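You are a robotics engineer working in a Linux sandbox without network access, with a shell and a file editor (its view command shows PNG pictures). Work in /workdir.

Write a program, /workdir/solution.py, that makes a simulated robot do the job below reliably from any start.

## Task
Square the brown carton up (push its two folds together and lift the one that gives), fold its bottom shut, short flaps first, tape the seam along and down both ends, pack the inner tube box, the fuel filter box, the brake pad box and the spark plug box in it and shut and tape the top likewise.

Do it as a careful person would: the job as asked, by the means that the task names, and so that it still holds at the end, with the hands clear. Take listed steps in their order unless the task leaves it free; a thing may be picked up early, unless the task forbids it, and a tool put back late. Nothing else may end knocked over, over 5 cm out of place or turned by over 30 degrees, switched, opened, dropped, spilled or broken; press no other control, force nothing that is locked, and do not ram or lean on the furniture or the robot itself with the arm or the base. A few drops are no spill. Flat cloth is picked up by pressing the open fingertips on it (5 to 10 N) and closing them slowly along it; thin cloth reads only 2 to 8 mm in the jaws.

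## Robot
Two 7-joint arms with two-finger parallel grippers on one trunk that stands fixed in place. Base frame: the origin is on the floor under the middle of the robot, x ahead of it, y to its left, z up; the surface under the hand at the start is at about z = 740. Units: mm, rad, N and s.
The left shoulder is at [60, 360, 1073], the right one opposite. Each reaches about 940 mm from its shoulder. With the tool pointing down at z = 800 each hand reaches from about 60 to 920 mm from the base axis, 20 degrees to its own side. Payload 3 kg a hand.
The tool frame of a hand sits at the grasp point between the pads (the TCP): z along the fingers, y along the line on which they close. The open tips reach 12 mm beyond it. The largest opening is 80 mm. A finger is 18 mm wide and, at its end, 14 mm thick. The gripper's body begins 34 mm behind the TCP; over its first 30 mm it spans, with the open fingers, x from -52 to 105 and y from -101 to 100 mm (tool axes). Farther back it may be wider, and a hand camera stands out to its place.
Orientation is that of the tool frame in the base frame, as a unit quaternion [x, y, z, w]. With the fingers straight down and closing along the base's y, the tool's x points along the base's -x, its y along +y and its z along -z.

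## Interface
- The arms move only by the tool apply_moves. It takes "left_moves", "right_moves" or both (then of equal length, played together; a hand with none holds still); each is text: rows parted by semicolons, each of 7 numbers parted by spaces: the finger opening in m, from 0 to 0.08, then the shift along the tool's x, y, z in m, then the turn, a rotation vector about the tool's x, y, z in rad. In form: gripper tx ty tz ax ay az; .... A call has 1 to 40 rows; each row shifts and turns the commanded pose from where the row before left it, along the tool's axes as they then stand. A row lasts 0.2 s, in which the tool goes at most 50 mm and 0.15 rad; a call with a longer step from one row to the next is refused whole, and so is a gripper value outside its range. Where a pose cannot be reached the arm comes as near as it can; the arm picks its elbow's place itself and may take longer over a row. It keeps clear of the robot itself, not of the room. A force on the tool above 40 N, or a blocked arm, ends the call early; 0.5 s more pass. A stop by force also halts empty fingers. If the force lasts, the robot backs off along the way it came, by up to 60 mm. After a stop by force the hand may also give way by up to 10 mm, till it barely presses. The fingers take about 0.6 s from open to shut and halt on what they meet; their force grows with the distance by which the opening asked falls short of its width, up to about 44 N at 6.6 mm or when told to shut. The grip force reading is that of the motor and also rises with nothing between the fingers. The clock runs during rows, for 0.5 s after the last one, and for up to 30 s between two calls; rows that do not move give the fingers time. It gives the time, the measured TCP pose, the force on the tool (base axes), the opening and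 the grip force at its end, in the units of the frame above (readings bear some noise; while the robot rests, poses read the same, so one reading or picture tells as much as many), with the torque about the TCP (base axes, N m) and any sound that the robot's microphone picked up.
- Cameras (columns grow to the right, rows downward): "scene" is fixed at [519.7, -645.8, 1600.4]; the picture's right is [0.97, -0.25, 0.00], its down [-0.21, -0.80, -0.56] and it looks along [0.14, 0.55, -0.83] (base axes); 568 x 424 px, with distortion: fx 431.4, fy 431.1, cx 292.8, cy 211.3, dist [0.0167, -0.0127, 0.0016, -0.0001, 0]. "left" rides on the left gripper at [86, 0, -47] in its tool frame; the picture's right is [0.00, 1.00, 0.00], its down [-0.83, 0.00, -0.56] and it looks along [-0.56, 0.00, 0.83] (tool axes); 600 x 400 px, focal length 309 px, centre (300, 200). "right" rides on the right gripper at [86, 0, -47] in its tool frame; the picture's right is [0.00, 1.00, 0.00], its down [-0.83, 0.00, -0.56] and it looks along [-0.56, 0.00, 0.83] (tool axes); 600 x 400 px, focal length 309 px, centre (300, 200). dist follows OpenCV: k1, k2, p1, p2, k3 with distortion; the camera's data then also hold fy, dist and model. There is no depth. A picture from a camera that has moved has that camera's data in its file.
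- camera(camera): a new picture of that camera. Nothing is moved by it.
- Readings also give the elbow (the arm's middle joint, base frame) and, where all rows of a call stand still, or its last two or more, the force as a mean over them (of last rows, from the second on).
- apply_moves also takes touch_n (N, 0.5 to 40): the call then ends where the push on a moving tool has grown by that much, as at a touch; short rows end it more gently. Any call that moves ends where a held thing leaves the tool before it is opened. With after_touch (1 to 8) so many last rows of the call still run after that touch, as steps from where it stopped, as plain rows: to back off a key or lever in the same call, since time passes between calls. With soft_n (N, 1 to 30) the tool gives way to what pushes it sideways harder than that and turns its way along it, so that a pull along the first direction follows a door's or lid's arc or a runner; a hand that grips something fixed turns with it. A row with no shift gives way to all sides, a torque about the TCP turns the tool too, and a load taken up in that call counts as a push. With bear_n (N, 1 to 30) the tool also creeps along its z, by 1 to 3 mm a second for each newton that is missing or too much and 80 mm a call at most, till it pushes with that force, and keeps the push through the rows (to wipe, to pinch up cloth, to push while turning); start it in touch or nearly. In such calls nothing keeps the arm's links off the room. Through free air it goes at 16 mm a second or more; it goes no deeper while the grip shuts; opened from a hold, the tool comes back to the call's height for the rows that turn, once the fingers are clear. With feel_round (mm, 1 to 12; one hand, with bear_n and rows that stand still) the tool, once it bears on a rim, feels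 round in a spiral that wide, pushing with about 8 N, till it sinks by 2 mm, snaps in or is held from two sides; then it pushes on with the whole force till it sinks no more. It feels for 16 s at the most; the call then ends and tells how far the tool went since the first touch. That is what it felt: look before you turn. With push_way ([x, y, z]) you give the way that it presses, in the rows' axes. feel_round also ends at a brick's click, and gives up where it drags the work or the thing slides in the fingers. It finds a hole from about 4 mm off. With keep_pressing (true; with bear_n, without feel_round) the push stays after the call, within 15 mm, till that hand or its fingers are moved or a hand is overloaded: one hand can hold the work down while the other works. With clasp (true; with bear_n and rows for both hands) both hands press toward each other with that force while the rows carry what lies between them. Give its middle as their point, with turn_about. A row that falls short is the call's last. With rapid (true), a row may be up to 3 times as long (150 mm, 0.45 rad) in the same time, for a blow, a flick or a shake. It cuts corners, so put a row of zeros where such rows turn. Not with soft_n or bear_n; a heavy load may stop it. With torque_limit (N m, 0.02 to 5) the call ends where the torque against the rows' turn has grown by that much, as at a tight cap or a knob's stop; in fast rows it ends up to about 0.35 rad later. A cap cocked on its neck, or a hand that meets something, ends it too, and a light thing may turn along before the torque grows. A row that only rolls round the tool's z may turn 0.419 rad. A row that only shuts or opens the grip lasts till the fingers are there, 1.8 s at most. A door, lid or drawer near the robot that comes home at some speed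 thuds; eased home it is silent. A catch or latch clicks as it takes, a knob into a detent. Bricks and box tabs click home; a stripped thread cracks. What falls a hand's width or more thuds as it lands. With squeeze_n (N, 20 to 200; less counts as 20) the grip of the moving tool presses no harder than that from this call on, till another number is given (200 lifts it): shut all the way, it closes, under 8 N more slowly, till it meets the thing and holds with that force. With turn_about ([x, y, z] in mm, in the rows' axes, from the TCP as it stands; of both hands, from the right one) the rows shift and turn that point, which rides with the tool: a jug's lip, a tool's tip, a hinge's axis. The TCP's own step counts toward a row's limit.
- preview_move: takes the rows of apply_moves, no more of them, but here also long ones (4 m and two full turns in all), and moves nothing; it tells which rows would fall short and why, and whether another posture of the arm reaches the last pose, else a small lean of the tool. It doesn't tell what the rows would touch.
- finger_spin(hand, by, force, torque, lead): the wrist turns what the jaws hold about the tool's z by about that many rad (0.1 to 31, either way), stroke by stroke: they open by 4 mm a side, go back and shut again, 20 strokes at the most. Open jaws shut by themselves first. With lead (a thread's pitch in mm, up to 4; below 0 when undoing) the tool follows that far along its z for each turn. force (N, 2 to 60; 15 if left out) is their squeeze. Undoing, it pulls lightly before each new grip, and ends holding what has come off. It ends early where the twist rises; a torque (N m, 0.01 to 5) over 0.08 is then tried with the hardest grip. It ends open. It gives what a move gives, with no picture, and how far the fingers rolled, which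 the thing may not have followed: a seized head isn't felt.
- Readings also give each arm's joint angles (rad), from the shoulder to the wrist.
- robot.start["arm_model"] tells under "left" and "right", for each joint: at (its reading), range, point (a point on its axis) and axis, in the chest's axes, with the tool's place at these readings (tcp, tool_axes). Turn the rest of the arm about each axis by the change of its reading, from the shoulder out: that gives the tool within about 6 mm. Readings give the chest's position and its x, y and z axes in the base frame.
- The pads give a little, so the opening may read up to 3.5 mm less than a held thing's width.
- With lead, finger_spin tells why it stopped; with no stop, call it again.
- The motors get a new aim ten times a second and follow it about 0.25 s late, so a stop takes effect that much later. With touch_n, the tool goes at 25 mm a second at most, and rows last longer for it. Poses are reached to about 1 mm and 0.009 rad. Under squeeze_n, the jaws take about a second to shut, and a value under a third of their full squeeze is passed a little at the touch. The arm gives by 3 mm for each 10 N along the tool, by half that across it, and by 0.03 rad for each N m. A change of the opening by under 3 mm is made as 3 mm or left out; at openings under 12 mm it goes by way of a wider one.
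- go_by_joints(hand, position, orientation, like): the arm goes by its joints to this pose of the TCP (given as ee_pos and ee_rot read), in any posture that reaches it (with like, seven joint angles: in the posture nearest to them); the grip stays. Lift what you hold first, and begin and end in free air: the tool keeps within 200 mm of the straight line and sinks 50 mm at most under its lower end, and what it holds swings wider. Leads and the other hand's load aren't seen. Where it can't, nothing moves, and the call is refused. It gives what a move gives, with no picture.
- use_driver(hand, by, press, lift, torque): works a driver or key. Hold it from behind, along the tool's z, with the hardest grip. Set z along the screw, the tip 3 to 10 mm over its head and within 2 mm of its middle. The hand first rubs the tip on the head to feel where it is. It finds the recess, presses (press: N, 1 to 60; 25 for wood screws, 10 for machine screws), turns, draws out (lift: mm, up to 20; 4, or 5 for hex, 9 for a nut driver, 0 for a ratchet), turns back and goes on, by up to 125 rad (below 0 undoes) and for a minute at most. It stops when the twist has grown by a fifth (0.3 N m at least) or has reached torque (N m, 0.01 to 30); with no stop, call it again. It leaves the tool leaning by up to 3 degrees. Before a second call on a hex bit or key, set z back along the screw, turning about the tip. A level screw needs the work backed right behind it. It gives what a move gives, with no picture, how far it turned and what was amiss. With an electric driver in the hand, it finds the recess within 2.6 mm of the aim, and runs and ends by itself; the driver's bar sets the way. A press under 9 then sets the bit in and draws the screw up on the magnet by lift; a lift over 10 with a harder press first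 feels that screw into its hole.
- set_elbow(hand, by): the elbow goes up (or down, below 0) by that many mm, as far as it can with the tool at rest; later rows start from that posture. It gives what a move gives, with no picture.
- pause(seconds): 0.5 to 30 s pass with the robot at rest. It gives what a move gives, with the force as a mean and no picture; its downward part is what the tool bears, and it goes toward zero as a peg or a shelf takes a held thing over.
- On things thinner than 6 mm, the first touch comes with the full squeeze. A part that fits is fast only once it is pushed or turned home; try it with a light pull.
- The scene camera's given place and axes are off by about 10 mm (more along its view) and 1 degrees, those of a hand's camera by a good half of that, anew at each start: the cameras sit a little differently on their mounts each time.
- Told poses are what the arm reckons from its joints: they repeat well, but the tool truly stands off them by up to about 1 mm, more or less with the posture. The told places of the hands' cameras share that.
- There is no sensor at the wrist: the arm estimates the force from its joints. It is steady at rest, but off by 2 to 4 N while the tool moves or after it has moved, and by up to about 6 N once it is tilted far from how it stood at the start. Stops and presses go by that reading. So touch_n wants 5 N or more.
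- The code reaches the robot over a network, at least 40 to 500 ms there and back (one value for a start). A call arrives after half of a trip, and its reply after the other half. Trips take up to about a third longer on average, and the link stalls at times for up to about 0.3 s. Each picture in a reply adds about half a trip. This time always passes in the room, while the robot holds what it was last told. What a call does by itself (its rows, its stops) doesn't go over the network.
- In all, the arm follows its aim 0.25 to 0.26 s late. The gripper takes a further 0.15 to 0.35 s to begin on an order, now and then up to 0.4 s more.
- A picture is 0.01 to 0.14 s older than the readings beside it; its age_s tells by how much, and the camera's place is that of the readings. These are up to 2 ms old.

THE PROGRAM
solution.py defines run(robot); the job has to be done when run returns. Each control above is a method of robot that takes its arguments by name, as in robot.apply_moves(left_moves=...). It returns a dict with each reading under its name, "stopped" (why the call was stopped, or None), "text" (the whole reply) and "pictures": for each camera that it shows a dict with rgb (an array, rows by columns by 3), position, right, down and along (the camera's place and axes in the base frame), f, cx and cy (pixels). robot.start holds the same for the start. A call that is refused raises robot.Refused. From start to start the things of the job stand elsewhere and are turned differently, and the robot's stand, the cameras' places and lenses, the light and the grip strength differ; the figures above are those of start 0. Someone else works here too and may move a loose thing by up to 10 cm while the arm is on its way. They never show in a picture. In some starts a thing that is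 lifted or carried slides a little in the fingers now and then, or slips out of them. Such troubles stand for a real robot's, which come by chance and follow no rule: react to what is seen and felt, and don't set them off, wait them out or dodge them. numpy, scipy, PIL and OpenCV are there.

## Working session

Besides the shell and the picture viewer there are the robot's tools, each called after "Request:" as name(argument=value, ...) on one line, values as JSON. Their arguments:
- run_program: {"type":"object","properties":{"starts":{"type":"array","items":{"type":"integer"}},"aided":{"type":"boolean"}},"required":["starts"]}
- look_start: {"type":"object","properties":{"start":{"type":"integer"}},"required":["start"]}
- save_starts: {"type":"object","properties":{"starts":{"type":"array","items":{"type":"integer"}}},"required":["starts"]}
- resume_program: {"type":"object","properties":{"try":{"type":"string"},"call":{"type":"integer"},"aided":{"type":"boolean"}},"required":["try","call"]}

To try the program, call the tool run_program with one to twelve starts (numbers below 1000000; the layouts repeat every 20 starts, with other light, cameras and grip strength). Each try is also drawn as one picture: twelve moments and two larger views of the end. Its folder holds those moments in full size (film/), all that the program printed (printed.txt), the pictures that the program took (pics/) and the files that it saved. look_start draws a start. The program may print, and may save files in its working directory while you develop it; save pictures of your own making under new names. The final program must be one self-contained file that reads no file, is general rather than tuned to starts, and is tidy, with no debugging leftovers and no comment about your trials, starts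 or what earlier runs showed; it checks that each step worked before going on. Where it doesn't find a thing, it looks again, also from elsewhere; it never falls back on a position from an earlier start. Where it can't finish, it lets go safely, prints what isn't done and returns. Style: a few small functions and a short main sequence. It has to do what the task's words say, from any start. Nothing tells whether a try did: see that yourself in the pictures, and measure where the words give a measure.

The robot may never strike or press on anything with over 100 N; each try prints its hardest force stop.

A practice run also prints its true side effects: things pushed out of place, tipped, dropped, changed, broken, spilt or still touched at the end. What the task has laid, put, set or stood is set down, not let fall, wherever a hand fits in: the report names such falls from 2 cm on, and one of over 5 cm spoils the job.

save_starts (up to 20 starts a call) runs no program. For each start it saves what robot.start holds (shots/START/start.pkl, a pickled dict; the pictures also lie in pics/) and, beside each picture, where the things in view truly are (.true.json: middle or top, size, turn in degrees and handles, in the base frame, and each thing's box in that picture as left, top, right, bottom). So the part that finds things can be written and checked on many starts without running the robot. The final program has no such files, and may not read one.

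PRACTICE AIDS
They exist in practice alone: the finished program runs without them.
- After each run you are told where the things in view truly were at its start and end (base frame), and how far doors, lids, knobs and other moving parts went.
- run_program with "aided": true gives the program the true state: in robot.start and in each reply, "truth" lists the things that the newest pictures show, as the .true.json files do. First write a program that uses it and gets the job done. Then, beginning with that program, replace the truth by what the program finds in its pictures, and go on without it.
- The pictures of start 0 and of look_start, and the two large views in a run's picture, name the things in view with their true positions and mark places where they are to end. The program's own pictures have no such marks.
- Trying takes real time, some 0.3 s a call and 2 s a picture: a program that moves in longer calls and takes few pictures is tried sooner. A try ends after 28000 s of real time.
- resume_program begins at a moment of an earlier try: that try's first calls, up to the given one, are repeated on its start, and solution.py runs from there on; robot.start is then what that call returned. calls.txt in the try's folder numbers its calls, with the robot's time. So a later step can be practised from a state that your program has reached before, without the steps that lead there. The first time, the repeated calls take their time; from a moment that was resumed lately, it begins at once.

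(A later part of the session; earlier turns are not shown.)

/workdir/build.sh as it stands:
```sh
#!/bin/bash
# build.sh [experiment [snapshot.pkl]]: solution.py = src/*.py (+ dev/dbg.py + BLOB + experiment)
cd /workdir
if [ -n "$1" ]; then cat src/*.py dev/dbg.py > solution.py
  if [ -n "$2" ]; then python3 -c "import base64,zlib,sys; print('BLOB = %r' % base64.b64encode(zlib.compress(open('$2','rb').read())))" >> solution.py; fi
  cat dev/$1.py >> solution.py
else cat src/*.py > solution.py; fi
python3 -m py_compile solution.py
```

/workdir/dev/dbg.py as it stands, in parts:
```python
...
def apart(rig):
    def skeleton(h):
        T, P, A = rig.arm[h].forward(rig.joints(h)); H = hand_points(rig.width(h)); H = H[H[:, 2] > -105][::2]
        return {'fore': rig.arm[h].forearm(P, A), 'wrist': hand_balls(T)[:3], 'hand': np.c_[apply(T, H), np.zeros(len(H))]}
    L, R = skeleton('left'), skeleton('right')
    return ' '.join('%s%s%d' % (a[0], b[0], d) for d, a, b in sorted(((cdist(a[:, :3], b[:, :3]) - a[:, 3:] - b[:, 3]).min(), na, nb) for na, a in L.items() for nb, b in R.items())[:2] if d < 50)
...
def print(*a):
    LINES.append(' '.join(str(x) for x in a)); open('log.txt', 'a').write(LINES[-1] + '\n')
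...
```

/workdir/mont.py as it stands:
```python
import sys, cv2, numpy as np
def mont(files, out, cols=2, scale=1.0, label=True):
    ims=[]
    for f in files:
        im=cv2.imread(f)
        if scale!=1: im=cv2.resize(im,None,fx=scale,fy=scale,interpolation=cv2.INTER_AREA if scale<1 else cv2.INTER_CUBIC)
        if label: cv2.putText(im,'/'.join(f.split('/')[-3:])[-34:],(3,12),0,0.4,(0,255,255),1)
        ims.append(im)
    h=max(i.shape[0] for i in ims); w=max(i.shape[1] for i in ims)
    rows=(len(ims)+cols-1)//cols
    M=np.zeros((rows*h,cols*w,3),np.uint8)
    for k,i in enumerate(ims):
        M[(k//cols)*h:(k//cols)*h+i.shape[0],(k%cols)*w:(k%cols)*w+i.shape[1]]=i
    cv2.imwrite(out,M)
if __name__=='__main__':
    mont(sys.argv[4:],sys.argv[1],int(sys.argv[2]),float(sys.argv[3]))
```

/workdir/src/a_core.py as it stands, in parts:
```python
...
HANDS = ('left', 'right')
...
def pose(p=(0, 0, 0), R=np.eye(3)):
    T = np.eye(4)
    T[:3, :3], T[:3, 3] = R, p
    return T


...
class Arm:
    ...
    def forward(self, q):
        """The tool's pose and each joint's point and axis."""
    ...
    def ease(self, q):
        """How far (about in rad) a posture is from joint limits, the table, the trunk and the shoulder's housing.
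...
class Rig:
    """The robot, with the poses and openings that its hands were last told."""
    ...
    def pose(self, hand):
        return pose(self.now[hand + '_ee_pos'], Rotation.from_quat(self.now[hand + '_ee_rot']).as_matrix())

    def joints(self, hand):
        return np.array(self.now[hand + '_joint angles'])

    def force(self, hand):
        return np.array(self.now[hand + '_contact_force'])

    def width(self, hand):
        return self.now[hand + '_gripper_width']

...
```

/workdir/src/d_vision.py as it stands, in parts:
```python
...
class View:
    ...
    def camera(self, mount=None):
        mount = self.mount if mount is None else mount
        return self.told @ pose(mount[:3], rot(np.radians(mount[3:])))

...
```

Request:
run_program(starts=[203,205,206,207,208,209])

```text
start 203: the program ran to its end; ended at 793 s after 327 calls; force stops 0; side effects: inner tube box was let fall 2 cm into its place; fuel filter box was let fall 2 cm into its place; picture: runs/101_start203/film.png
truly, at the start (base frame, mm): brown carton middle [577.0, -319.0, 742.0], turned -90.0 degrees; inner tube box middle [779.0, -122.0, 762.0], turned -40.0 degrees; brown carton inside top [527.0, -318.0, 818.0], turned -90.0 degrees; fuel filter box middle [542.0, -20.0, 760.0], turned -177.0 degrees; brake pad box middle [653.0, -117.0, 751.0], turned 27.0 degrees; spark plug box middle [763.0, 21.0, 753.0], turned 177.0 degrees; brown carton back wall middle [575.0, -468.0, 751.0], turned to 178.0 degrees (shut 90.0, open 0.0); brown carton back bottom flap middle [482.0, -468.0, 751.0], turned to 0.0 degrees (shut 90.0, open 0.0); brown carton right wall middle [575.0, -499.0, 744.0], turned to 2.0 degrees (shut 90.0, open 0.0); brown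 carton right bottom flap middle [485.0, -498.0, 744.0], turned to -0.0 degrees (shut 90.0, open 0.0); brown carton back top flap middle [669.0, -469.0, 751.0], turned to 0.0 degrees (shut 90.0, open 0.0); brown carton left wall middle [577.0, -288.0, 748.0], turned to 2.0 degrees (shut 90.0, open 0.0); brown carton front bottom flap middle [483.0, -318.0, 742.0], turned to 0.0 degrees (shut 90.0, open 0.0); brown carton right top flap middle [665.0, -499.0, 744.0], turned to -0.0 degrees (shut 90.0, open 0.0); brown carton left bottom flap middle [487.0, -288.0, 748.0], turned to 0.0 degrees (shut 90.0, open 0.0); brown carton front top flap middle [670.0, -319.0, 742.0], turned to 0.0 degrees (shut 90.0, open 0.0)
truly, at the end (base frame, mm): brown carton middle [512.0, -131.0, 797.0], turned 26.0 degrees; brown carton front top flap middle [529.0, -165.0, 853.0], turned to 90.3 degrees (shut 90.0, open 0.0); brown carton back top flap middle [569.0, -232.0, 853.0], turned to 90.3 degrees (shut 90.0, open 0.0); brown carton back wall middle [586.0, -266.0, 797.0], turned to 92.6 degrees (shut 90.0, open 0.0); brown carton right top flap middle [611.0, -169.0, 849.0], turned to 90.0 degrees (shut 90.0, open 0.0); brown carton left top flap middle [487.0, -227.0, 849.0], turned to 90.0 degrees (shut 90.0, open 0.0); blue tape gun middle [651.0, -646.0, 769.0], turned -1.0 degrees; brown carton right wall middle [645.0, -151.0, 797.0], turned to 87.4 degrees (shut 90.0, open 0.0); brown carton left wall middle [453.0, -246.0, 797.0], turned to 87.4 degrees (shut 90.0, open 0.0); brown carton front bottom flap middle [529.0, -165.0, 742.0], turned to 90.0 degrees (shut 90.0, open 0.0); leaflet middle [1000.0, -359.0, 873.0], turned -94.0 degrees
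truly, parts that move: brown carton back wall turns from 90 (shut) to 0 (open) degrees: 178 at the start, 74.1 to 178 on the way, 92.6 at the end; brown carton back bottom flap turns from 90 (shut) to 0 (open) degrees: 0 at the start, -55.4 to 90.3 on the way, 90 at the end; brown carton right wall turns from 90 (shut) to 0 (open) degrees: 2 at the start, 2 to 105.9 on the way, 87.4 at the end; brown carton right bottom flap turns from 90 (shut) to 0 (open) degrees: -0 at the start, -0 to 90.3 on the way, 89.7 at the end; brown carton back top flap turns from 90 (shut) to 0 (open) degrees: 0 at the start, -86.3 to 90.3 on the way, 90.3 at the end; brown carton left wall turns from 90 (shut) to 0 (open) degrees: 2 at the start, 2 to 106 on the way, 87.4 at the end; brown carton front bottom flap turns from 90 (shut) to 0 (open) degrees: 0 at the start, -55.4 to 90.3 on the way, 90 at the end; brown carton right top flap turns from 90 (shut) to 0 (open) degrees: -0 at the start, -0 to 90.1 on the way, 90 at the end

start 205: the program ran to its end; ended at 711 s after 335 calls; force stops 1, the hardest at 66 N; side effects: inner tube box was let fall 2 cm into its place; fuel filter box was let fall 2 cm into its place; picture: runs/101_start205/film.png
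truly, at the start (base frame, mm): brown carton middle [517.0, -75.0, 742.0], turned -78.0 degrees; inner tube box middle [607.0, 112.0, 762.0], turned -155.0 degrees; brown carton inside top [469.0, -85.0, 818.0], turned -78.0 degrees; fuel filter box middle [492.0, 211.0, 760.0], turned 97.0 degrees; brake pad box middle [426.0, 116.0, 751.0], turned -5.0 degrees; spark plug box middle [665.0, 220.0, 753.0], turned -109.0 degrees; brown carton back wall middle [548.0, -222.0, 751.0], turned to 178.0 degrees (shut 90.0, open 0.0); brown carton back top flap middle [639.0, -203.0, 751.0], turned to 0.0 degrees (shut 90.0, open 0.0); brown carton right wall middle [554.0, -251.0, 744.0], turned to 2.0 degrees (shut 90.0, open 0.0); brown carton right top flap middle [642.0, -233.0, 744.0], turned to -0.0 degrees (shut 90.0, open 0.0); brown carton back bottom flap middle [456.0, -241.0, 751.0], turned to 0.0 degrees (shut 90.0, open 0.0); brown carton left wall middle [511.0, -45.0, 748.0], turned to 2.0 degrees (shut 90.0, open 0.0); brown carton front top flap middle [609.0, -56.0, 742.0], turned to 0.0 degrees (shut 90.0, open 0.0); brown carton right bottom flap middle [466.0, -269.0, 744.0], turned to -0.0 degrees (shut 90.0, open 0.0); brown carton left top flap middle [599.0, -27.0, 748.0], turned to 0.0 degrees (shut 90.0, open 0.0); brown carton front bottom flap middle [425.0, -94.0, 742.0], turned to 0.0 degrees (shut 90.0, open 0.0)
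truly, at the end (base frame, mm): brown carton middle [507.0, -138.0, 797.0], turned 30.0 degrees; blue tape gun middle [539.0, -477.0, 769.0], turned -4.0 degrees; brown carton back top flap middle [571.0, -234.0, 853.0], turned to 90.3 degrees (shut 90.0, open 0.0); brown carton front top flap middle [526.0, -171.0, 853.0], turned to 90.3 degrees (shut 90.0, open 0.0); brown carton back wall middle [590.0, -267.0, 797.0], turned to 92.6 degrees (shut 90.0, open 0.0); brown carton right top flap middle [609.0, -169.0, 849.0], turned to 90.0 degrees (shut 90.0, open 0.0); brown carton left top flap middle [489.0, -236.0, 849.0], turned to 90.0 degrees (shut 90.0, open 0.0); brown carton right wall middle [641.0, -149.0, 797.0], turned to 87.4 degrees (shut 90.0, open 0.0); brown carton left wall middle [456.0, -257.0, 797.0], turned to 87.4 degrees (shut 90.0, open 0.0); leaflet middle [876.0, -151.0, 873.0], turned -76.0 degrees
truly, parts that move: brown carton back wall turns from 90 (shut) to 0 (open) degrees: 178 at the start, 67.3 to 178 on the way, 92.6 at the end; brown carton back top flap turns from 90 (shut) to 0 (open) degrees: 0 at the start, -84 to 90.3 on the way, 90.3 at the end; brown carton right wall turns from 90 (shut) to 0 (open) degrees: 2 at the start, 2 to 112.7 on the way, 87.4 at the end; brown carton right top flap turns from 90 (shut) to 0 (open) degrees: -0 at the start, -0 to 90.5 on the way, 90 at the end; brown carton back bottom flap turns from 90 (shut) to 0 (open) degrees: 0 at the start, -55 to 90.3 on the way, 90 at the end; brown carton left wall turns from 90 (shut) to 0 (open) degrees: 2 at the start, 2 to 112.7 on the way, 87.4 at the end; brown carton front top flap turns from 90 (shut) to 0 (open) degrees: 0 at the start,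 -86.1 to 90.3 on the way, 90.3 at the end; brown carton right bottom flap turns from 90 (shut) to 0 (open) degrees: -0 at the start, -0 to 90 on the way, 89.7 at the end
Shutting the bottom: stopped in row 22 (left hand): the force on the tool passed its limit at 66 N (the readings are from after the stop) (hand on the other arm); the commanded pose is now the measured one.

start 206: the program ran to its end; ended at 661 s after 284 calls; force stops 0; side effects: fuel filter box was let fall 3 cm into its place; picture: runs/101_start206/film.png
truly, at the start (base frame, mm): brown carton middle [714.0, -114.0, 742.0], turned -87.0 degrees; inner tube box middle [866.0, 85.0, 762.0], turned 176.0 degrees; brown carton inside top [664.0, -116.0, 818.0], turned -87.0 degrees; fuel filter box middle [720.0, 100.0, 760.0], turned -127.0 degrees; brake pad box middle [622.0, 67.0, 751.0], turned 5.0 degrees; spark plug box middle [524.0, 110.0, 753.0], turned -86.0 degrees; brown carton back bottom flap middle [627.0, -268.0, 751.0], turned to 0.0 degrees (shut 90.0, open 0.0); brown carton right bottom flap middle [632.0, -298.0, 744.0], turned to -0.0 degrees (shut 90.0, open 0.0); brown carton back wall middle [721.0, -264.0, 751.0], turned to 178.0 degrees (shut 90.0, open 0.0); brown carton right wall middle [722.0, -294.0, 744.0], turned to 2.0 degrees (shut 90.0, open 0.0); brown carton front bottom flap middle [620.0, -118.0, 742.0], turned to 0.0 degrees (shut 90.0, open 0.0); brown carton left bottom flap middle [622.0, -88.0, 748.0], turned to 0.0 degrees (shut 90.0, open 0.0); brown carton left wall middle [712.0, -84.0, 748.0], turned to 2.0 degrees (shut 90.0, open 0.0); brown carton back top flap middle [815.0, -259.0, 751.0], turned to 0.0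 degrees (shut 90.0, open 0.0); brown carton right top flap middle [812.0, -289.0, 744.0], turned to -0.0 degrees (shut 90.0, open 0.0); brown carton front top flap middle [807.0, -109.0, 742.0], turned to 0.0 degrees (shut 90.0, open 0.0)
truly, at the end (base frame, mm): brown carton middle [550.0, -94.0, 797.0], turned 27.0 degrees; brown carton front top flap middle [567.0, -128.0, 853.0], turned to 90.3 degrees (shut 90.0, open 0.0); brown carton back top flap middle [608.0, -194.0, 853.0], turned to 90.3 degrees (shut 90.0, open 0.0); brown carton back wall middle [626.0, -228.0, 797.0], turned to 92.5 degrees (shut 90.0, open 0.0); blue tape gun middle [744.0, -516.0, 769.0], turned -16.0 degrees; brown carton right top flap middle [649.0, -131.0, 849.0], turned to 90.0 degrees (shut 90.0, open 0.0); brown carton left top flap middle [526.0, -191.0, 849.0], turned to 90.0 degrees (shut 90.0, open 0.0); brown carton right wall middle [683.0, -112.0, 797.0], turned to 87.5 degrees (shut 90.0, open 0.0); brown carton left wall middle [493.0, -210.0, 797.0], turned to 87.5 degrees (shut 90.0, open 0.0); brown carton front bottom flap middle [567.0, -128.0, 742.0], turned to 90.0 degrees (shut 90.0, open 0.0); leaflet middle [1042.0, -228.0, 873.0], turned -96.0 degrees
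truly, parts that move: brown carton back bottom flap turns from 90 (shut) to 0 (open) degrees: 0 at the start, -54.1 to 90.3 on the way, 90 at the end; brown carton right bottom flap turns from 90 (shut) to 0 (open) degrees: -0 at the start, -0 to 90.1 on the way, 89.7 at the end; brown carton back wall turns from 90 (shut) to 0 (open) degrees: 178 at the start, 55.4 to 178 on the way, 92.5 at the end; brown carton right wall turns from 90 (shut) to 0 (open) degrees: 2 at the start, 2 to 124.6 on the way, 87.5 at the end; brown carton front bottom flap turns from 90 (shut) to 0 (open) degrees: 0 at the start, -55.6 to 90.3 on the way, 90 at the end; brown carton left bottom flap turns from 90 (shut) to 0 (open) degrees: 0 at the start, 0 to 90.3 on the way, 89.7 at the end; brown carton left wall turns from 90 (shut) to 0 (open) degrees: 2 at the start, 2 to 124.6 on the way, 87.5 at the end; brown carton back top flap turns from 90 (shut) to 0 (open) degrees: 0 at the start, -88.4 to 90.3 on the way, 90.3 at the end

start 207: the program ran to its end; ended at 639 s after 292 calls; force stops 0; side effects: none; picture: runs/101_start207/film.png
truly, at the start (base frame, mm): brown carton middle [570.0, -105.0, 742.0], turned -90.0 degrees; inner tube box middle [735.0, 93.0, 762.0], turned 92.0 degrees; brown carton inside top [520.0, -105.0, 818.0], turned -90.0 degrees; fuel filter box middle [600.0, 110.0, 760.0], turned -2.0 degrees; brake pad box middle [640.0, 206.0, 751.0], turned -86.0 degrees; spark plug box middle [414.0, 139.0, 753.0], turned 104.0 degrees; brown carton back bottom flap middle [476.0, -255.0, 751.0], turned to 0.0 degrees (shut 90.0, open 0.0); brown carton back wall middle [570.0, -255.0, 751.0], turned to 178.0 degrees (shut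 90.0, open 0.0); brown carton right bottom flap middle [480.0, -285.0, 744.0], turned to -0.0 degrees (shut 90.0, open 0.0); brown carton right wall middle [570.0, -285.0, 744.0], turned to 2.0 degrees (shut 90.0, open 0.0); brown carton back top flap middle [664.0, -255.0, 751.0], turned to 0.0 degrees (shut 90.0, open 0.0); brown carton front bottom flap middle [476.0, -105.0, 742.0], turned to 0.0 degrees (shut 90.0, open 0.0); brown carton right top flap middle [660.0, -285.0, 744.0], turned to -0.0 degrees (shut 90.0, open 0.0); brown carton left bottom flap middle [480.0, -75.0, 748.0], turned to 0.0 degrees (shut 90.0, open 0.0); brown carton left wall middle [570.0, -75.0, 748.0], turned to 2.0 degrees (shut 90.0, open 0.0); brown carton front top flap middle [664.0, -105.0, 742.0], turned to 0.0 degrees (shut 90.0, open 0.0)
truly, at the end (base frame, mm): brown carton middle [515.0, -130.0, 797.0], turned 27.0 degrees; blue tape gun middle [592.0, -483.0, 769.0], turned 10.0 degrees; brown carton front top flap middle [532.0, -164.0, 853.0], turned to 90.3 degrees (shut 90.0, open 0.0); brown carton back top flap middle [573.0, -230.0, 853.0], turned to 90.3 degrees (shut 90.0, open 0.0); brown carton back wall middle [590.0, -264.0, 797.0], turned to 92.6 degrees (shut 90.0, open 0.0); brown carton right top flap middle [614.0, -167.0, 849.0], turned to 90.0 degrees (shut 90.0, open 0.0); brown carton left top flap middle [490.0, -226.0, 849.0], turned to 90.0 degrees (shut 90.0, open 0.0); brown carton right wall middle [648.0, -148.0, 797.0], turned to 87.4 degrees (shut 90.0, open 0.0); brown carton left wall middle [457.0, -245.0, 797.0], turned to 87.4 degrees (shut 90.0, open 0.0); leaflet middle [939.0, -180.0, 873.0], turned -90.0 degrees
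truly, parts that move: brown carton back bottom flap turns from 90 (shut) to 0 (open) degrees: 0 at the start, -54.8 to 90.3 on the way, 90 at the end; brown carton back wall turns from 90 (shut) to 0 (open) degrees: 178 at the start, 65.5 to 178 on the way, 92.6 at the end; brown carton right bottom flap turns from 90 (shut) to 0 (open) degrees: -0 at the start, -0 to 90 on the way, 89.7 at the end; brown carton right wall turns from 90 (shut) to 0 (open) degrees: 2 at the start, 2 to 114.5 on the way, 87.4 at the end; brown carton back top flap turns from 90 (shut) to 0 (open) degrees: 0 at the start, -85 to 90.3 on the way, 90.3 at the end; brown carton front bottom flap turns from 90 (shut) to 0 (open) degrees: 0 at the start, -54.7 to 90.3 on the way, 90 at the end; brown carton right top flap turns from 90 (shut) to 0 (open) degrees: -0 at the start, -0 to 90.9 on the way, 90 at the end; brown carton left bottom flap turns from 90 (shut) to 0 (open) degrees: 0 at the start, 0 to 90.1 on the way, 89.7 at the end

start 208: the program ran to its end; ended at 415 s after 204 calls; force stops 0; side effects: none; picture: runs/101_start208/film.png
truly, at the start (base frame, mm): brown carton middle [569.0, -190.0, 742.0], turned -59.0 degrees; inner tube box middle [816.0, 94.0, 762.0], turned 85.0 degrees; brown carton inside top [526.0, -215.0, 818.0], turned -59.0 degrees; fuel filter box middle [615.0, 119.0, 760.0], turned -64.0 degrees; brake pad box middle [497.0, 138.0, 751.0], turned 109.0 degrees; spark plug box middle [685.0, 23.0, 753.0], turned -12.0 degrees; brown carton back bottom flap middle [566.0, -367.0, 751.0], turned to 0.0 degrees (shut 90.0, open 0.0); brown carton front bottom flap middle [488.0, -238.0, 742.0], turned to 0.0 degrees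 (shut 90.0, open 0.0); brown carton back wall middle [646.0, -318.0, 751.0], turned to 178.0 degrees (shut 90.0, open 0.0); brown carton left bottom flap middle [476.0, -210.0, 748.0], turned to 0.0 degrees (shut 90.0, open 0.0); brown carton left wall middle [553.0, -164.0, 748.0], turned to 2.0 degrees (shut 90.0, open 0.0); brown carton back top flap middle [727.0, -269.0, 751.0], turned to 0.0 degrees (shut 90.0, open 0.0); blue tape gun middle [669.0, -520.0, 769.0], turned 22.0 degrees; brown carton front top flap middle [649.0, -141.0, 742.0], turned to 0.0 degrees (shut 90.0, open 0.0); brown carton left top flap middle [630.0, -117.0, 748.0], turned to 0.0 degrees (shut 90.0, open 0.0)
truly, at the end (base frame, mm): brown carton middle [515.0, -131.0, 797.0], turned 24.0 degrees; inner tube box middle [901.0, 80.0, 762.0], turned 81.0 degrees; brown carton inside top [546.0, -201.0, 748.0], turned 24.0 degrees; fuel filter box middle [615.0, 119.0, 760.0], turned -64.0 degrees; spark plug box middle [685.0, 23.0, 753.0], turned -12.0 degrees; brown carton back top flap middle [596.0, -298.0, 874.0], turned to -56.2 degrees (shut 90.0, open 0.0); blue tape gun middle [669.0, -522.0, 769.0], turned 22.0 degrees; brown carton back wall middle [583.0, -269.0, 797.0], turned to 92.5 degrees (shut 90.0, open 0.0); brown carton left top flap middle [451.0, -243.0, 887.0], turned to 0.2 degrees (shut 90.0, open 0.0); brown carton right top flap middle [647.0, -157.0, 887.0], turned to 0.0 degrees (shut 90.0, open 0.0); brown carton left wall middle [451.0, -243.0, 797.0], turned to 87.5 degrees (shut 90.0, open 0.0); brown carton back bottom flap middle [567.0, -234.0, 742.0], turned to 90.2 degrees (shut 90.0, open 0.0); brown carton right wall middle [647.0, -157.0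, 797.0], turned to 87.5 degrees (shut 90.0, open 0.0); brown carton left bottom flap middle [485.0, -226.0, 746.0], turned to 89.9 degrees (shut 90.0, open 0.0); brown carton right bottom flap middle [613.0, -174.0, 746.0], turned to 89.9 degrees (shut 90.0, open 0.0); brown carton front top flap middle [503.0, -102.0, 874.0], turned to -55.9 degrees (shut 90.0, open 0.0)
truly, parts that move: brown carton back bottom flap turns from 90 (shut) to 0 (open) degrees: 0 at the start, -54.9 to 90.3 on the way, 90.2 at the end; brown carton front bottom flap turns from 90 (shut) to 0 (open) degrees: 0 at the start, -55.5 to 90.3 on the way, 90.2 at the end; brown carton back wall turns from 90 (shut) to 0 (open) degrees: 178 at the start, 55.4 to 178 on the way, 92.5 at the end; brown carton left bottom flap turns from 90 (shut) to 0 (open) degrees: 0 at the start, 0 to 90.1 on the way, 89.9 at the end; brown carton left wall turns from 90 (shut) to 0 (open) degrees: 2 at the start, 2 to 124.6 on the way, 87.5 at the end; brown carton back top flap turns from 90 (shut) to 0 (open) degrees: 0 at the start, -56.2 to 2.2 on the way, -56.2 at the end; brown carton front top flap turns from 90 (shut) to 0 (open) degrees: 0 at the start, -55.9 to 2.1 on the way, -55.9 at the end; brown carton left top flap turns from 90 (shut) to 0 (open) degrees: 0 at the start, 0 to 0.2 on the way, 0.2 at the end
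Trying again: the inner tube box has not been gripped yet.
Trying again: there is no room to take the inner tube box.
Trying again: there is no room to take the inner tube box.
Trying again: there is no room to take the inner tube box.
Trying again: there is no room to take the inner tube box.
Trying again: there is no room to take the inner tube box.
Not done: there is no room to take the inner tube box.

start 209: the program ran to its end; ended at 557 s after 214 calls; force stops 1, the hardest at 79 N; side effects: none; picture: runs/101_start209/film.png
truly, at the start (base frame, mm): brown carton middle [643.0, -219.0, 742.0], turned -112.0 degrees; inner tube box middle [664.0, -17.0, 762.0], turned 33.0 degrees; brown carton inside top [597.0, -200.0, 818.0], turned -112.0 degrees; fuel filter box middle [734.0, 89.0, 760.0], turned 160.0 degrees; brake pad box middle [603.0, 100.0, 751.0], turned -180.0 degrees; spark plug box middle [540.0, -21.0, 753.0], turned -165.0 degrees; brown carton back bottom flap middle [499.0, -322.0, 751.0], turned to 0.0 degrees (shut 90.0, open 0.0); brown carton right bottom flap middle [492.0, -351.0, 744.0], turned to -0.0 degrees (shut 90.0, open 0.0); brown carton back wall middle [586.0, -357.0, 751.0], turned to 178.0 degrees (shut 90.0, open 0.0); brown carton front bottom flap middle [556.0, -183.0, 742.0], turned to 0.0 degrees (shut 90.0, open 0.0); brown carton left bottom flap middle [571.0, -157.0, 748.0], turned to 0.0 degrees (shut 90.0, open 0.0); brown carton back top flap middle [673.0, -393.0, 751.0], turned to 0.0 degrees (shut 90.0, open 0.0); brown carton left wall middle [654.0, -191.0, 748.0], turned to 2.0 degrees (shut 90.0, open 0.0); brown carton front top flap middle [730.0, -254.0, 742.0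], turned to 0.0 degrees (shut 90.0, open 0.0); brown carton left top flap middle [738.0, -225.0, 748.0], turned to 0.0 degrees (shut 90.0, open 0.0)
truly, at the end (base frame, mm): brown carton middle [529.0, -128.0, 871.0], turned -149.0 degrees; inner tube box middle [664.0, -17.0, 762.0], turned 33.0 degrees; fuel filter box middle [734.0, 89.0, 760.0], turned 160.0 degrees; brake pad box middle [573.0, 117.0, 751.0], turned -180.0 degrees; spark plug box middle [596.0, 34.0, 753.0], turned -165.0 degrees; brown carton left bottom flap middle [624.0, -159.0, 923.0], turned to 90.0 degrees (shut 90.0, open 0.0); brown carton front bottom flap middle [548.0, -161.0, 927.0], turned to 90.3 degrees (shut 90.0, open 0.0); blue tape gun middle [567.0, -483.0, 769.0], turned -120.0 degrees; brown carton left wall middle [657.0, -141.0, 871.0], turned to 87.4 degrees (shut 90.0, open 0.0); brown carton front top flap middle [529.0, -128.0, 778.0], turned to 1.0 degrees (shut 90.0, open 0.0); brown carton left top flap middle [657.0, -141.0, 782.0], turned to 0.0 degrees (shut 90.0, open 0.0)
truly, parts that move: brown carton back bottom flap turns from 90 (shut) to 0 (open) degrees: 0 at the start, -54.8 to 90.3 on the way, 90.3 at the end; brown carton right bottom flap turns from 90 (shut) to 0 (open) degrees: -0 at the start, -0 to 90.6 on the way, 90 at the end; brown carton back wall turns from 90 (shut) to 0 (open) degrees: 178 at the start, 58 to 178 on the way, 92.6 at the end; brown carton front bottom flap turns from 90 (shut) to 0 (open) degrees: 0 at the start, -54.6 to 90.3 on the way, 90.3 at the end; brown carton left bottom flap turns from 90 (shut) to 0 (open) degrees: 0 at the start, 0 to 90.2 on the way, 90 at the end; brown carton back top flap turns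 from 90 (shut) to 0 (open) degrees: 0 at the start, -0.6 to 2 on the way, 2 at the end; brown carton left wall turns from 90 (shut) to 0 (open) degrees: 2 at the start, 2 to 122 on the way, 87.4 at the end; brown carton front top flap turns from 90 (shut) to 0 (open) degrees: 0 at the start, -0.7 to 4.1 on the way, 1 at the end
The tape gun: stopped in row 18 (right hand): the held thing left the tool; the commanded pose is now the measured one.
The tape gun: the right arm does not reach.
The tape gun: stopped in row 5 (right hand): the force on the tool passed its limit at 79 N (the readings are from after the stop); the commanded pose is now the measured one.
The tape gun: stopped in row 7 (right hand): the held thing left the tool; the commanded pose is now the measured one.
The tape gun: stopped in row 2 (right hand): the arm was blocked (forearm on something outside); the commanded pose is now the measured one.
The tape gun: stopped in row 2 (right hand): the arm was blocked (forearm on something outside); the commanded pose is now the measured one.
Not done: cannot put the tape gun back.
```

```bash
cd /workdir; ls runs/101_start209 runs/101_start209/film; ls runs/101_start209/pics | tail -70 | tr '\n' ' '; sed -n '140,215p' runs/101_start209/calls.txt | cut -c1-150
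```

```text
runs/101_start209:
calls.txt
film
film.png
pics
printed.txt
solution.py

runs/101_start209/film:
00_0s.png
01_34s.png
02_62s.png
03_88s.png
04_113s.png
05_146s.png
06_173s.png
07_220s.png
08_278s.png
09_360s.png
10_465s.png
11_557s.png
058_left.json 058_left.png 059_right.json 059_right.png 081_left.json 081_left.png 082_right.json 082_right.png 092_left.json 092_left.png 093_right.json 093_right.png 103_left.json 103_left.png 104_right.json 104_right.png 130_right.json 130_right.png 132_right.json 132_right.png 162_left.json 162_left.png 163_right.json 163_right.png 166_left.json 166_left.png 167_right.json 167_right.png 170_right.json 170_right.png 174_right.json 174_right.png 185_left.json 185_left.png 186_right.json 186_right.png 189_left.json 189_left.png 190_right.json 190_right.png 193_right.json 193_right.png 200_right.json 200_right.png 202_right.json 202_right.png 215_left.json 215_left.png 216_right.json 216_right.png 219_left.json 219_left.png 220_right.json 220_right.png 223_right.json 223_right.png 234_right.json 234_right.png 239_left.json 239_left.png 240_right.json 240_right.png 243_left.json 243_left.png 244_right.json 244_right.png 247_right.json 247_right.png 252_right.json 252_right.png 140 338.6 s camera
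141 340.1 s apply_moves
142 342.2 s apply_moves
143 344.2 s apply_moves
144 347.9 s apply_moves
145 352.6 s apply_moves
146 354.0 s apply_moves
147 355.9 s apply_moves
148 360.4 s apply_moves
149 363.9 s apply_moves
150 364.2 s camera
151 364.5 s camera
152 368.4 s apply_moves
153 372.1 s apply_moves
154 372.3 s camera
155 372.7 s camera
156 386.9 s apply_moves
157 387.2 s camera
158 391.0 s apply_moves
159 404.4 s apply_moves
160 406.2 s go_by_joints
161 408.2 s go_by_joints
162 410.3 s apply_moves
163 410.6 s camera
164 414.4 s apply_moves
165 414.7 s camera
166 416.3 s apply_moves
167 418.5 s apply_moves
168 420.8 s apply_moves
169 425.8 s apply_moves
170 427.4 s apply_moves
171 432.5 s go_by_joints
172 434.1 s apply_moves
173 436.5 s apply_moves
174 438.0 s apply_moves
175 441.7 s apply_moves
176 444.5 s apply_moves
177 444.8 s camera
178 445.1 s camera
179 448.9 s apply_moves
180 452.7 s apply_moves
181 452.9 s camera
182 453.3 s camera
183 465.0 s apply_moves
184 465.2 s camera
185 469.0 s apply_moves
186 481.1 s apply_moves
187 482.7 s go_by_joints
188 484.4 s go_by_joints
189 486.7 s go_by_joints
190 489.0 s go_by_joints
191 490.6 s go_by_joints
192 492.2 s go_by_joints
193 494.1 s apply_moves
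194 494.4 s camera
195 495.9 s apply_moves
196 497.2 s apply_moves
197 500.9 s apply_moves
198 506.6 s apply_moves
199 506.9 s camera
200 507.2 s camera
201 511.1 s apply_moves
202 514.8 s apply_moves
203 515.1 s camera
204 515.5 s camera
205 527.4 s apply_moves
206 527.6 s camera
207 531.5 s apply_moves
208 544.2 s apply_moves
209 549.0 s go_by_joints
210 551.0 s apply_moves
211 551.3 s camera
212 553.6 s apply_moves
213 555.8 s apply_moves
214 556.7 s apply_moves
```

View /workdir/runs/101_start209/film.png

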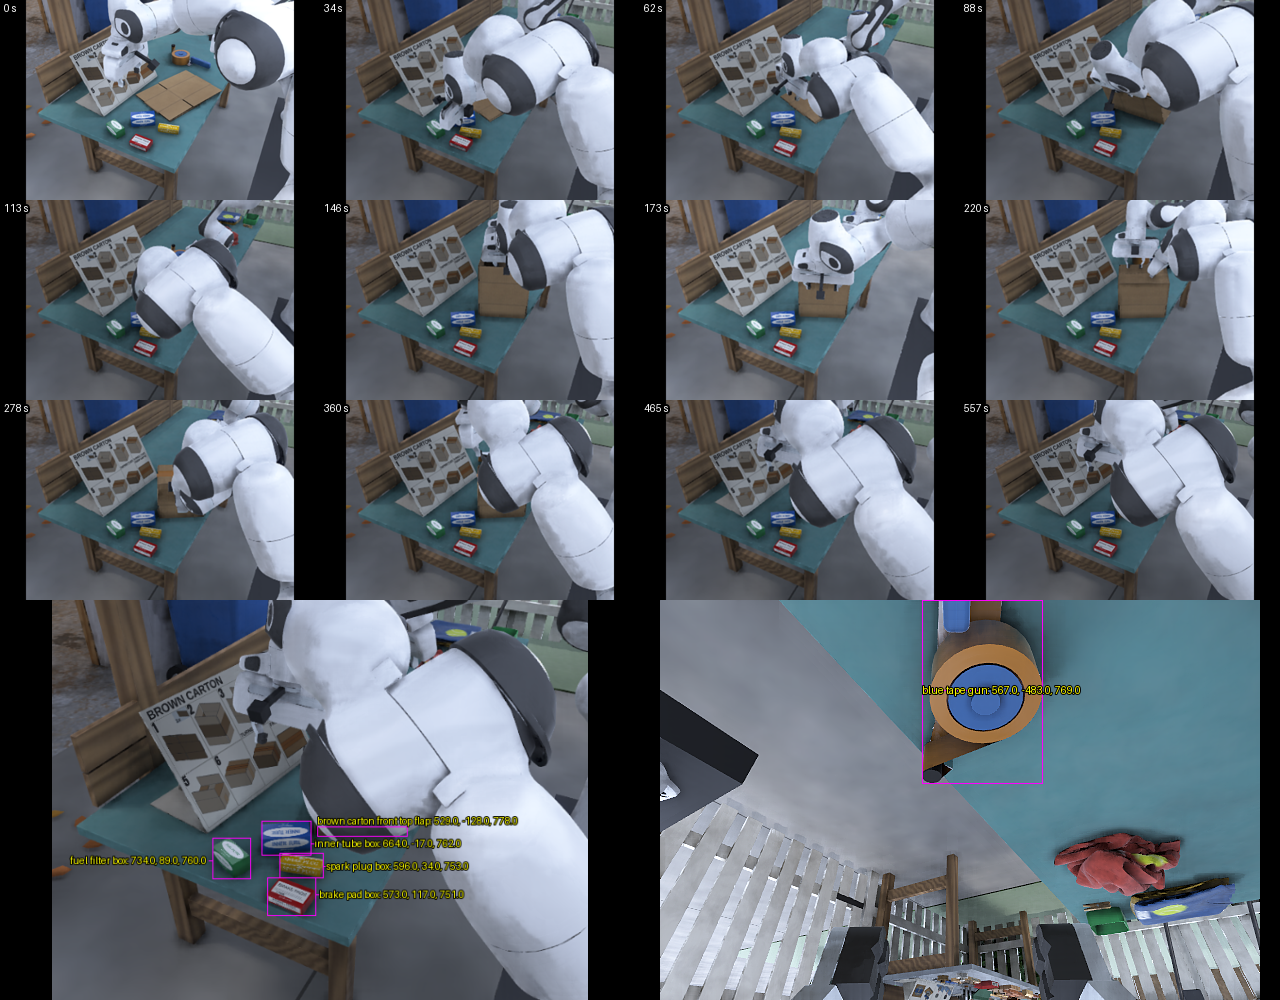

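```bash
cd /workdir; cat > dev/e26.py <<'E'
def run(robot):
    rig = Rig(robot)
    for h in HANDS:
        T, P, A = rig.arm[h].forward(rig.joints(h))
        builtins.print(h, rig.joints(h).round(2).tolist(), 'tcp', rig.pose(h)[:3, 3], 'z', rig.pose(h)[:3, 2].round(2).tolist(), 'elbow', P[3], 'wrist', P[5], 'ease %.2f' % rig.arm[h].ease(rig.joints(h)), rig.force(h), rig.width(h))
    builtins.print(apart(rig), rig.now['stopped'])
    robot.camera(camera='scene'); robot.camera(camera='left')
E
./build.sh e26; sed -n '120,140p' runs/101_start209/calls.txt | tr '\n' ';'; cat runs/101_start205/printed.txt; grep -n . runs/101_start205/calls.txt | sed -n '85,150p' | cut -d: -f2 | sed 's/apply_moves/m/; s/go_by_joints/J/; s/camera/c/; s/ s / /' | tr '\n' ';'
```

```text
120 272.3 s apply_moves;121 274.2 s apply_moves;122 275.6 s apply_moves;123 277.7 s apply_moves;124 284.4 s apply_moves;125 286.7 s apply_moves;126 291.1 s apply_moves;127 292.4 s apply_moves;128 295.3 s apply_moves;129 298.0 s apply_moves;130 298.2 s camera;131 298.6 s camera;132 302.4 s apply_moves;133 306.2 s apply_moves;134 306.4 s camera;135 306.8 s camera;136 319.4 s apply_moves;137 319.6 s camera;138 323.5 s apply_moves;139 338.4 s apply_moves;140 338.6 s camera;Shutting the bottom: stopped in row 22 (left hand): the force on the tool passed its limit at 66 N (the readings are from after the stop) (hand on the other arm); the commanded pose is now the measured one.
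85 169.0 m;86 170.4 m;87 171.9 m;88 172.9 m;89 173.9 m;90 178.1 m;91 179.0 m;92 180.6 m;93 182.8 m;94 189.4 m;95 192.2 m;96 195.4 m;97 196.4 m;98 201.0 m;99 202.2 m;100 204.1 m;101 204.2 c;102 209.5 m;103 209.6 c;104 210.6 m;105 212.6 m;106 214.3 m;107 216.3 m;108 221.7 m;109 222.9 m;110 223.9 m;111 225.1 m;112 229.3 J;113 231.1 m;114 232.2 m;115 233.8 m;116 235.0 m;117 236.4 m;118 236.4 c;119 239.5 m;120 244.3 m;121 244.4 c;122 244.6 c;123 248.4 m;124 250.0 m;125 251.0 m;126 255.2 m;127 256.2 m;128 257.6 m;129 264.2 m;130 266.9 m;131 270.0 m;132 270.9 m;133 275.5 m;134 276.7 m;135 278.5 m;136 278.6 c;137 283.9 m;138 284.0 c;139 285.1 m;140 287.1 m;141 288.8 m;142 290.6 m;143 293.1 m;144 297.1 J;145 298.5 m;146 300.5 m;147 307.1 m;148 308.7 m;149 312.4 m;150 314.0 m;
```

Request:
resume_program(try="101_start209", call=212, aided=true)

```text
start 209: the program ran to its end; ended at 554 s after 2 calls; force stops 1, the hardest at 79 N; side effects: none; picture: runs/102_start209/film.png
truly, at the start (base frame, mm): brown carton middle [643.0, -219.0, 742.0], turned -112.0 degrees; inner tube box middle [664.0, -17.0, 762.0], turned 33.0 degrees; brown carton inside top [597.0, -200.0, 818.0], turned -112.0 degrees; fuel filter box middle [734.0, 89.0, 760.0], turned 160.0 degrees; brake pad box middle [603.0, 100.0, 751.0], turned -180.0 degrees; spark plug box middle [540.0, -21.0, 753.0], turned -165.0 degrees; brown carton back bottom flap middle [499.0, -322.0, 751.0], turned to 0.0 degrees (shut 90.0, open 0.0); brown carton right bottom flap middle [492.0, -351.0, 744.0], turned to -0.0 degrees (shut 90.0, open 0.0); brown carton back wall middle [586.0, -357.0, 751.0], turned to 178.0 degrees (shut 90.0, open 0.0); brown carton front bottom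 flap middle [556.0, -183.0, 742.0], turned to 0.0 degrees (shut 90.0, open 0.0); brown carton left bottom flap middle [571.0, -157.0, 748.0], turned to 0.0 degrees (shut 90.0, open 0.0); brown carton back top flap middle [673.0, -393.0, 751.0], turned to 0.0 degrees (shut 90.0, open 0.0); brown carton left wall middle [654.0, -191.0, 748.0], turned to 2.0 degrees (shut 90.0, open 0.0); brown carton front top flap middle [730.0, -254.0, 742.0], turned to 0.0 degrees (shut 90.0, open 0.0); brown carton left top flap middle [738.0, -225.0, 748.0], turned to 0.0 degrees (shut 90.0, open 0.0)
truly, at the end (base frame, mm): brown carton middle [529.0, -128.0, 871.0], turned -149.0 degrees; inner tube box middle [664.0, -17.0, 762.0], turned 33.0 degrees; fuel filter box middle [734.0, 89.0, 760.0], turned 160.0 degrees; brake pad box middle [573.0, 117.0, 751.0], turned -180.0 degrees; spark plug box middle [596.0, 34.0, 753.0], turned -165.0 degrees; blue tape gun middle [567.0, -483.0, 769.0], turned -120.0 degrees; brown carton left bottom flap middle [624.0, -159.0, 923.0], turned to 90.0 degrees (shut 90.0, open 0.0); brown carton front bottom flap middle [548.0, -161.0, 927.0], turned to 90.3 degrees (shut 90.0, open 0.0); brown carton left wall middle [657.0, -141.0, 871.0], turned to 87.4 degrees (shut 90.0, open 0.0); brown carton left top flap middle [657.0, -141.0, 782.0], turned to 0.0 degrees (shut 90.0, open 0.0); brown carton front top flap middle [529.0, -128.0, 778.0], turned to 1.0 degrees (shut 90.0, open 0.0); leaflet middle [910.0, -186.0, 873.0], turned -97.0 degrees
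truly, parts that move: brown carton back bottom flap turns from 90 (shut) to 0 (open) degrees: 0 at the start, -54.8 to 90.3 on the way, 90.3 at the end; brown carton right bottom flap turns from 90 (shut) to 0 (open) degrees: -0 at the start, -0 to 90.6 on the way, 90 at the end; brown carton back wall turns from 90 (shut) to 0 (open) degrees: 178 at the start, 58 to 178 on the way, 92.6 at the end; brown carton front bottom flap turns from 90 (shut) to 0 (open) degrees: 0 at the start, -54.6 to 90.3 on the way, 90.3 at the end; brown carton left bottom flap turns from 90 (shut) to 0 (open) degrees: 0 at the start, 0 to 90.2 on the way, 90 at the end; brown carton back top flap turns from 90 (shut) to 0 (open) degrees: 0 at the start, -0.6 to 2 on the way, 2 at the end; brown carton left wall turns from 90 (shut) to 0 (open) degrees: 2 at the start, 2 to 122 on the way, 87.4 at the end; brown carton front top flap turns from 90 (shut) to 0 (open) degrees: 0 at the start, -0.7 to 4.1 on the way, 1 at the end
left [-0.36, 0.62, 1.21, 1.61, -0.78, 1.58, -0.61] tcp [ 599.8   69.9 1069.7] z [0.0, 0.31, -0.95] elbow [ 280.4  360.6 1314.2] wrist [ 548.6   74.8 1289. ] ease 0.50 [0.8 0.9 0.6] 79.8
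right [1.01, 0.84, -1.07, 2.2, 0.7, 0.78, 1.59] tcp [ 572.5 -439.   821.1] z [-0.15, -0.25, -0.96] elbow [ 260.  -175.4 1253.7] wrist [ 526.2 -344.1 1019.3] ease 0.46 [-0.6  0.2 -2. ] 45.7
 stopped in row 2 (right hand): the arm was blocked (forearm on something outside); the commanded pose is now the measured one
```

```bash
cd /workdir; P=runs/101_start209/pics; python3 mont.py v/a.png 4 0.53 $P/163_right.png $P/167_right.png $P/170_right.png $P/174_right.png $P/186_right.png $P/190_right.png $P/193_right.png $P/200_right.png $P/202_right.png $P/216_right.png $P/223_right.png $P/234_right.png
```

```text
(no output)
```

View /workdir/v/a.png

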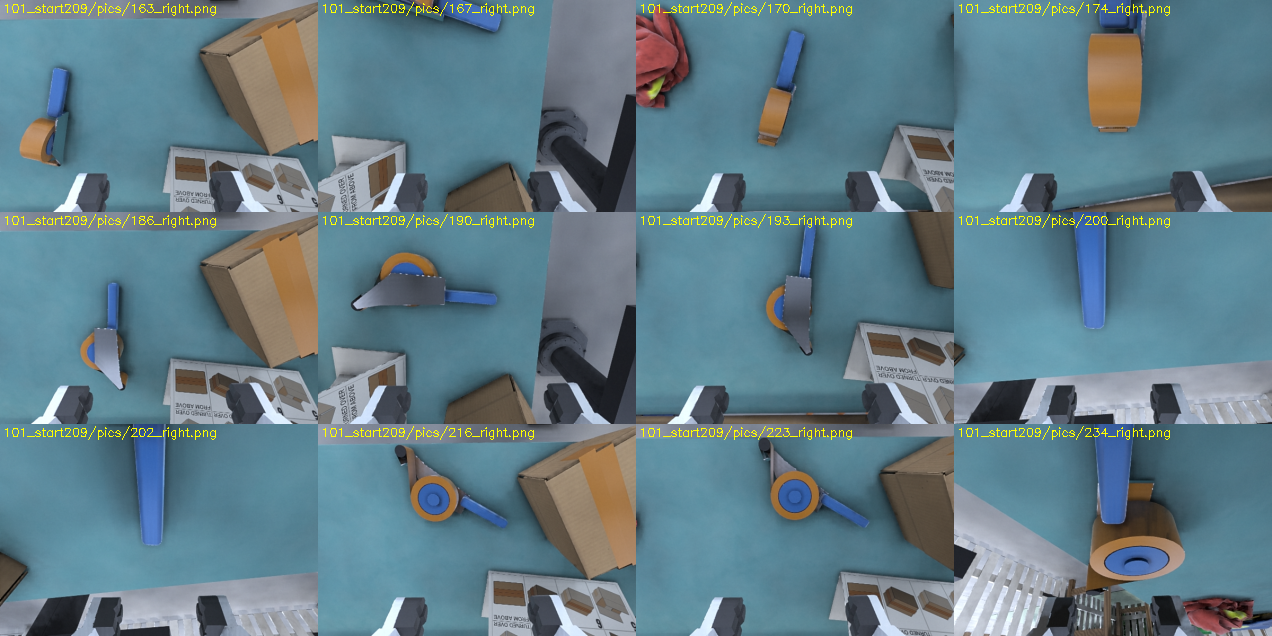

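```bash
cd /workdir; cat > dev/e26.py <<'E'
def run(robot):
    rig = Rig(robot)
    for h in HANDS:
        T, P, A = rig.arm[h].forward(rig.joints(h))
        builtins.print(h, rig.joints(h).round(2).tolist(), 'tcp', rig.pose(h)[:3, 3], 'z', rig.pose(h)[:3, 2].round(2).tolist(), 'x', rig.pose(h)[:3, 0].round(2).tolist(), 'elbow', P[3], 'wrist', P[5], 'ease %.2f' % rig.arm[h].ease(rig.joints(h)), rig.force(h), rig.width(h))
    builtins.print(apart(rig), rig.now['stopped'])
    robot.camera(camera='scene'); robot.camera(camera='left')
E
./build.sh e26
```

```text
(no output)
```

Request:
resume_program(try="101_start209", call=144)

```text
start 209: the program ran to its end; ended at 349 s after 2 calls; force stops 0; side effects: pc gun is still touched; picture: runs/103_start209/film.png
truly, at the start (base frame, mm): brown carton middle [643.0, -219.0, 742.0], turned -112.0 degrees; inner tube box middle [664.0, -17.0, 762.0], turned 33.0 degrees; brown carton inside top [597.0, -200.0, 818.0], turned -112.0 degrees; fuel filter box middle [734.0, 89.0, 760.0], turned 160.0 degrees; brake pad box middle [603.0, 100.0, 751.0], turned -180.0 degrees; spark plug box middle [540.0, -21.0, 753.0], turned -165.0 degrees; brown carton back bottom flap middle [499.0, -322.0, 751.0], turned to 0.0 degrees (shut 90.0, open 0.0); brown carton right bottom flap middle [492.0, -351.0, 744.0], turned to -0.0 degrees (shut 90.0, open 0.0); brown carton back wall middle [586.0, -357.0, 751.0], turned to 178.0 degrees (shut 90.0, open 0.0); brown carton front bottom flap middle [556.0, -183.0, 742.0], turned to 0.0 degrees (shut 90.0, open 0.0); brown carton left bottom flap middle [571.0, -157.0, 748.0], turned to 0.0 degrees (shut 90.0, open 0.0); brown carton back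 top flap middle [673.0, -393.0, 751.0], turned to 0.0 degrees (shut 90.0, open 0.0); brown carton left wall middle [654.0, -191.0, 748.0], turned to 2.0 degrees (shut 90.0, open 0.0); brown carton front top flap middle [730.0, -254.0, 742.0], turned to 0.0 degrees (shut 90.0, open 0.0); brown carton left top flap middle [738.0, -225.0, 748.0], turned to 0.0 degrees (shut 90.0, open 0.0)
truly, at the end (base frame, mm): brown carton middle [526.0, -126.0, 871.0], turned -149.0 degrees; inner tube box middle [664.0, -17.0, 762.0], turned 33.0 degrees; fuel filter box middle [734.0, 89.0, 760.0], turned 160.0 degrees; brake pad box middle [573.0, 117.0, 751.0], turned -180.0 degrees; spark plug box middle [596.0, 34.0, 753.0], turned -165.0 degrees; blue tape gun middle [725.0, -520.0, 837.0], turned -13.0 degrees; brown carton left bottom flap middle [621.0, -158.0, 923.0], turned to 90.0 degrees (shut 90.0, open 0.0); brown carton front bottom flap middle [546.0, -159.0, 927.0], turned to 90.3 degrees (shut 90.0, open 0.0); brown carton left wall middle [654.0, -140.0, 871.0], turned to 87.4 degrees (shut 90.0, open 0.0); brown carton front top flap middle [527.0, -127.0, 778.0], turned to 1.5 degrees (shut 90.0, open 0.0); brown carton left top flap middle [654.0, -140.0, 782.0], turned to 0.0 degrees (shut 90.0, open 0.0); leaflet middle [910.0, -186.0, 873.0], turned -97.0 degrees
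truly, parts that move: brown carton back bottom flap turns from 90 (shut) to 0 (open) degrees: 0 at the start, -54.8 to 90.3 on the way, 90.3 at the end; brown carton right bottom flap turns from 90 (shut) to 0 (open) degrees: -0 at the start, -0 to 90.6 on the way, 90 at the end; brown carton back wall turns from 90 (shut) to 0 (open) degrees: 178 at the start, 58 to 178 on the way, 92.6 at the end; brown carton front bottom flap turns from 90 (shut) to 0 (open) degrees: 0 at the start, -54.6 to 90.3 on the way, 90.3 at the end; brown carton left bottom flap turns from 90 (shut) to 0 (open) degrees: 0 at the start, 0 to 90.2 on the way, 90 at the end; brown carton back top flap turns from 90 (shut) to 0 (open) degrees: 0 at the start, -0.6 to 1.6 on the way, 1.2 at the end; brown carton left wall turns from 90 (shut) to 0 (open) degrees: 2 at the start, 2 to 122 on the way, 87.4 at the end; brown carton front top flap turns from 90 (shut) to 0 (open) degrees: 0 at the start, -0.7 to 4.1 on the way, 1.5 at the end
left [-0.36, 0.64, 1.23, 1.6, -0.8, 1.61, -0.61] tcp [ 600.9   69.6 1070.4] z [0.0, 0.32, -0.95] x [0.0, 0.95, 0.32] elbow [ 285.2  361.7 1309.9] wrist [ 550.7   73.  1289.7] ease 0.50 [ 1.4 -0.3 -0.3] 79.8
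right [-0.35, 0.73, 0.14, 1.48, -0.11, 0.94, 0.04] tcp [ 758.3 -528.2  889.1] z [0.0, 0.01, -1.0] x [-0.98, 0.22, 0.0] elbow [ 319.  -442.3 1254.8] wrist [ 671.  -514.4 1096.2] ease 0.50 [ 0.6  2.6 -3.7] 50.2
 None
```

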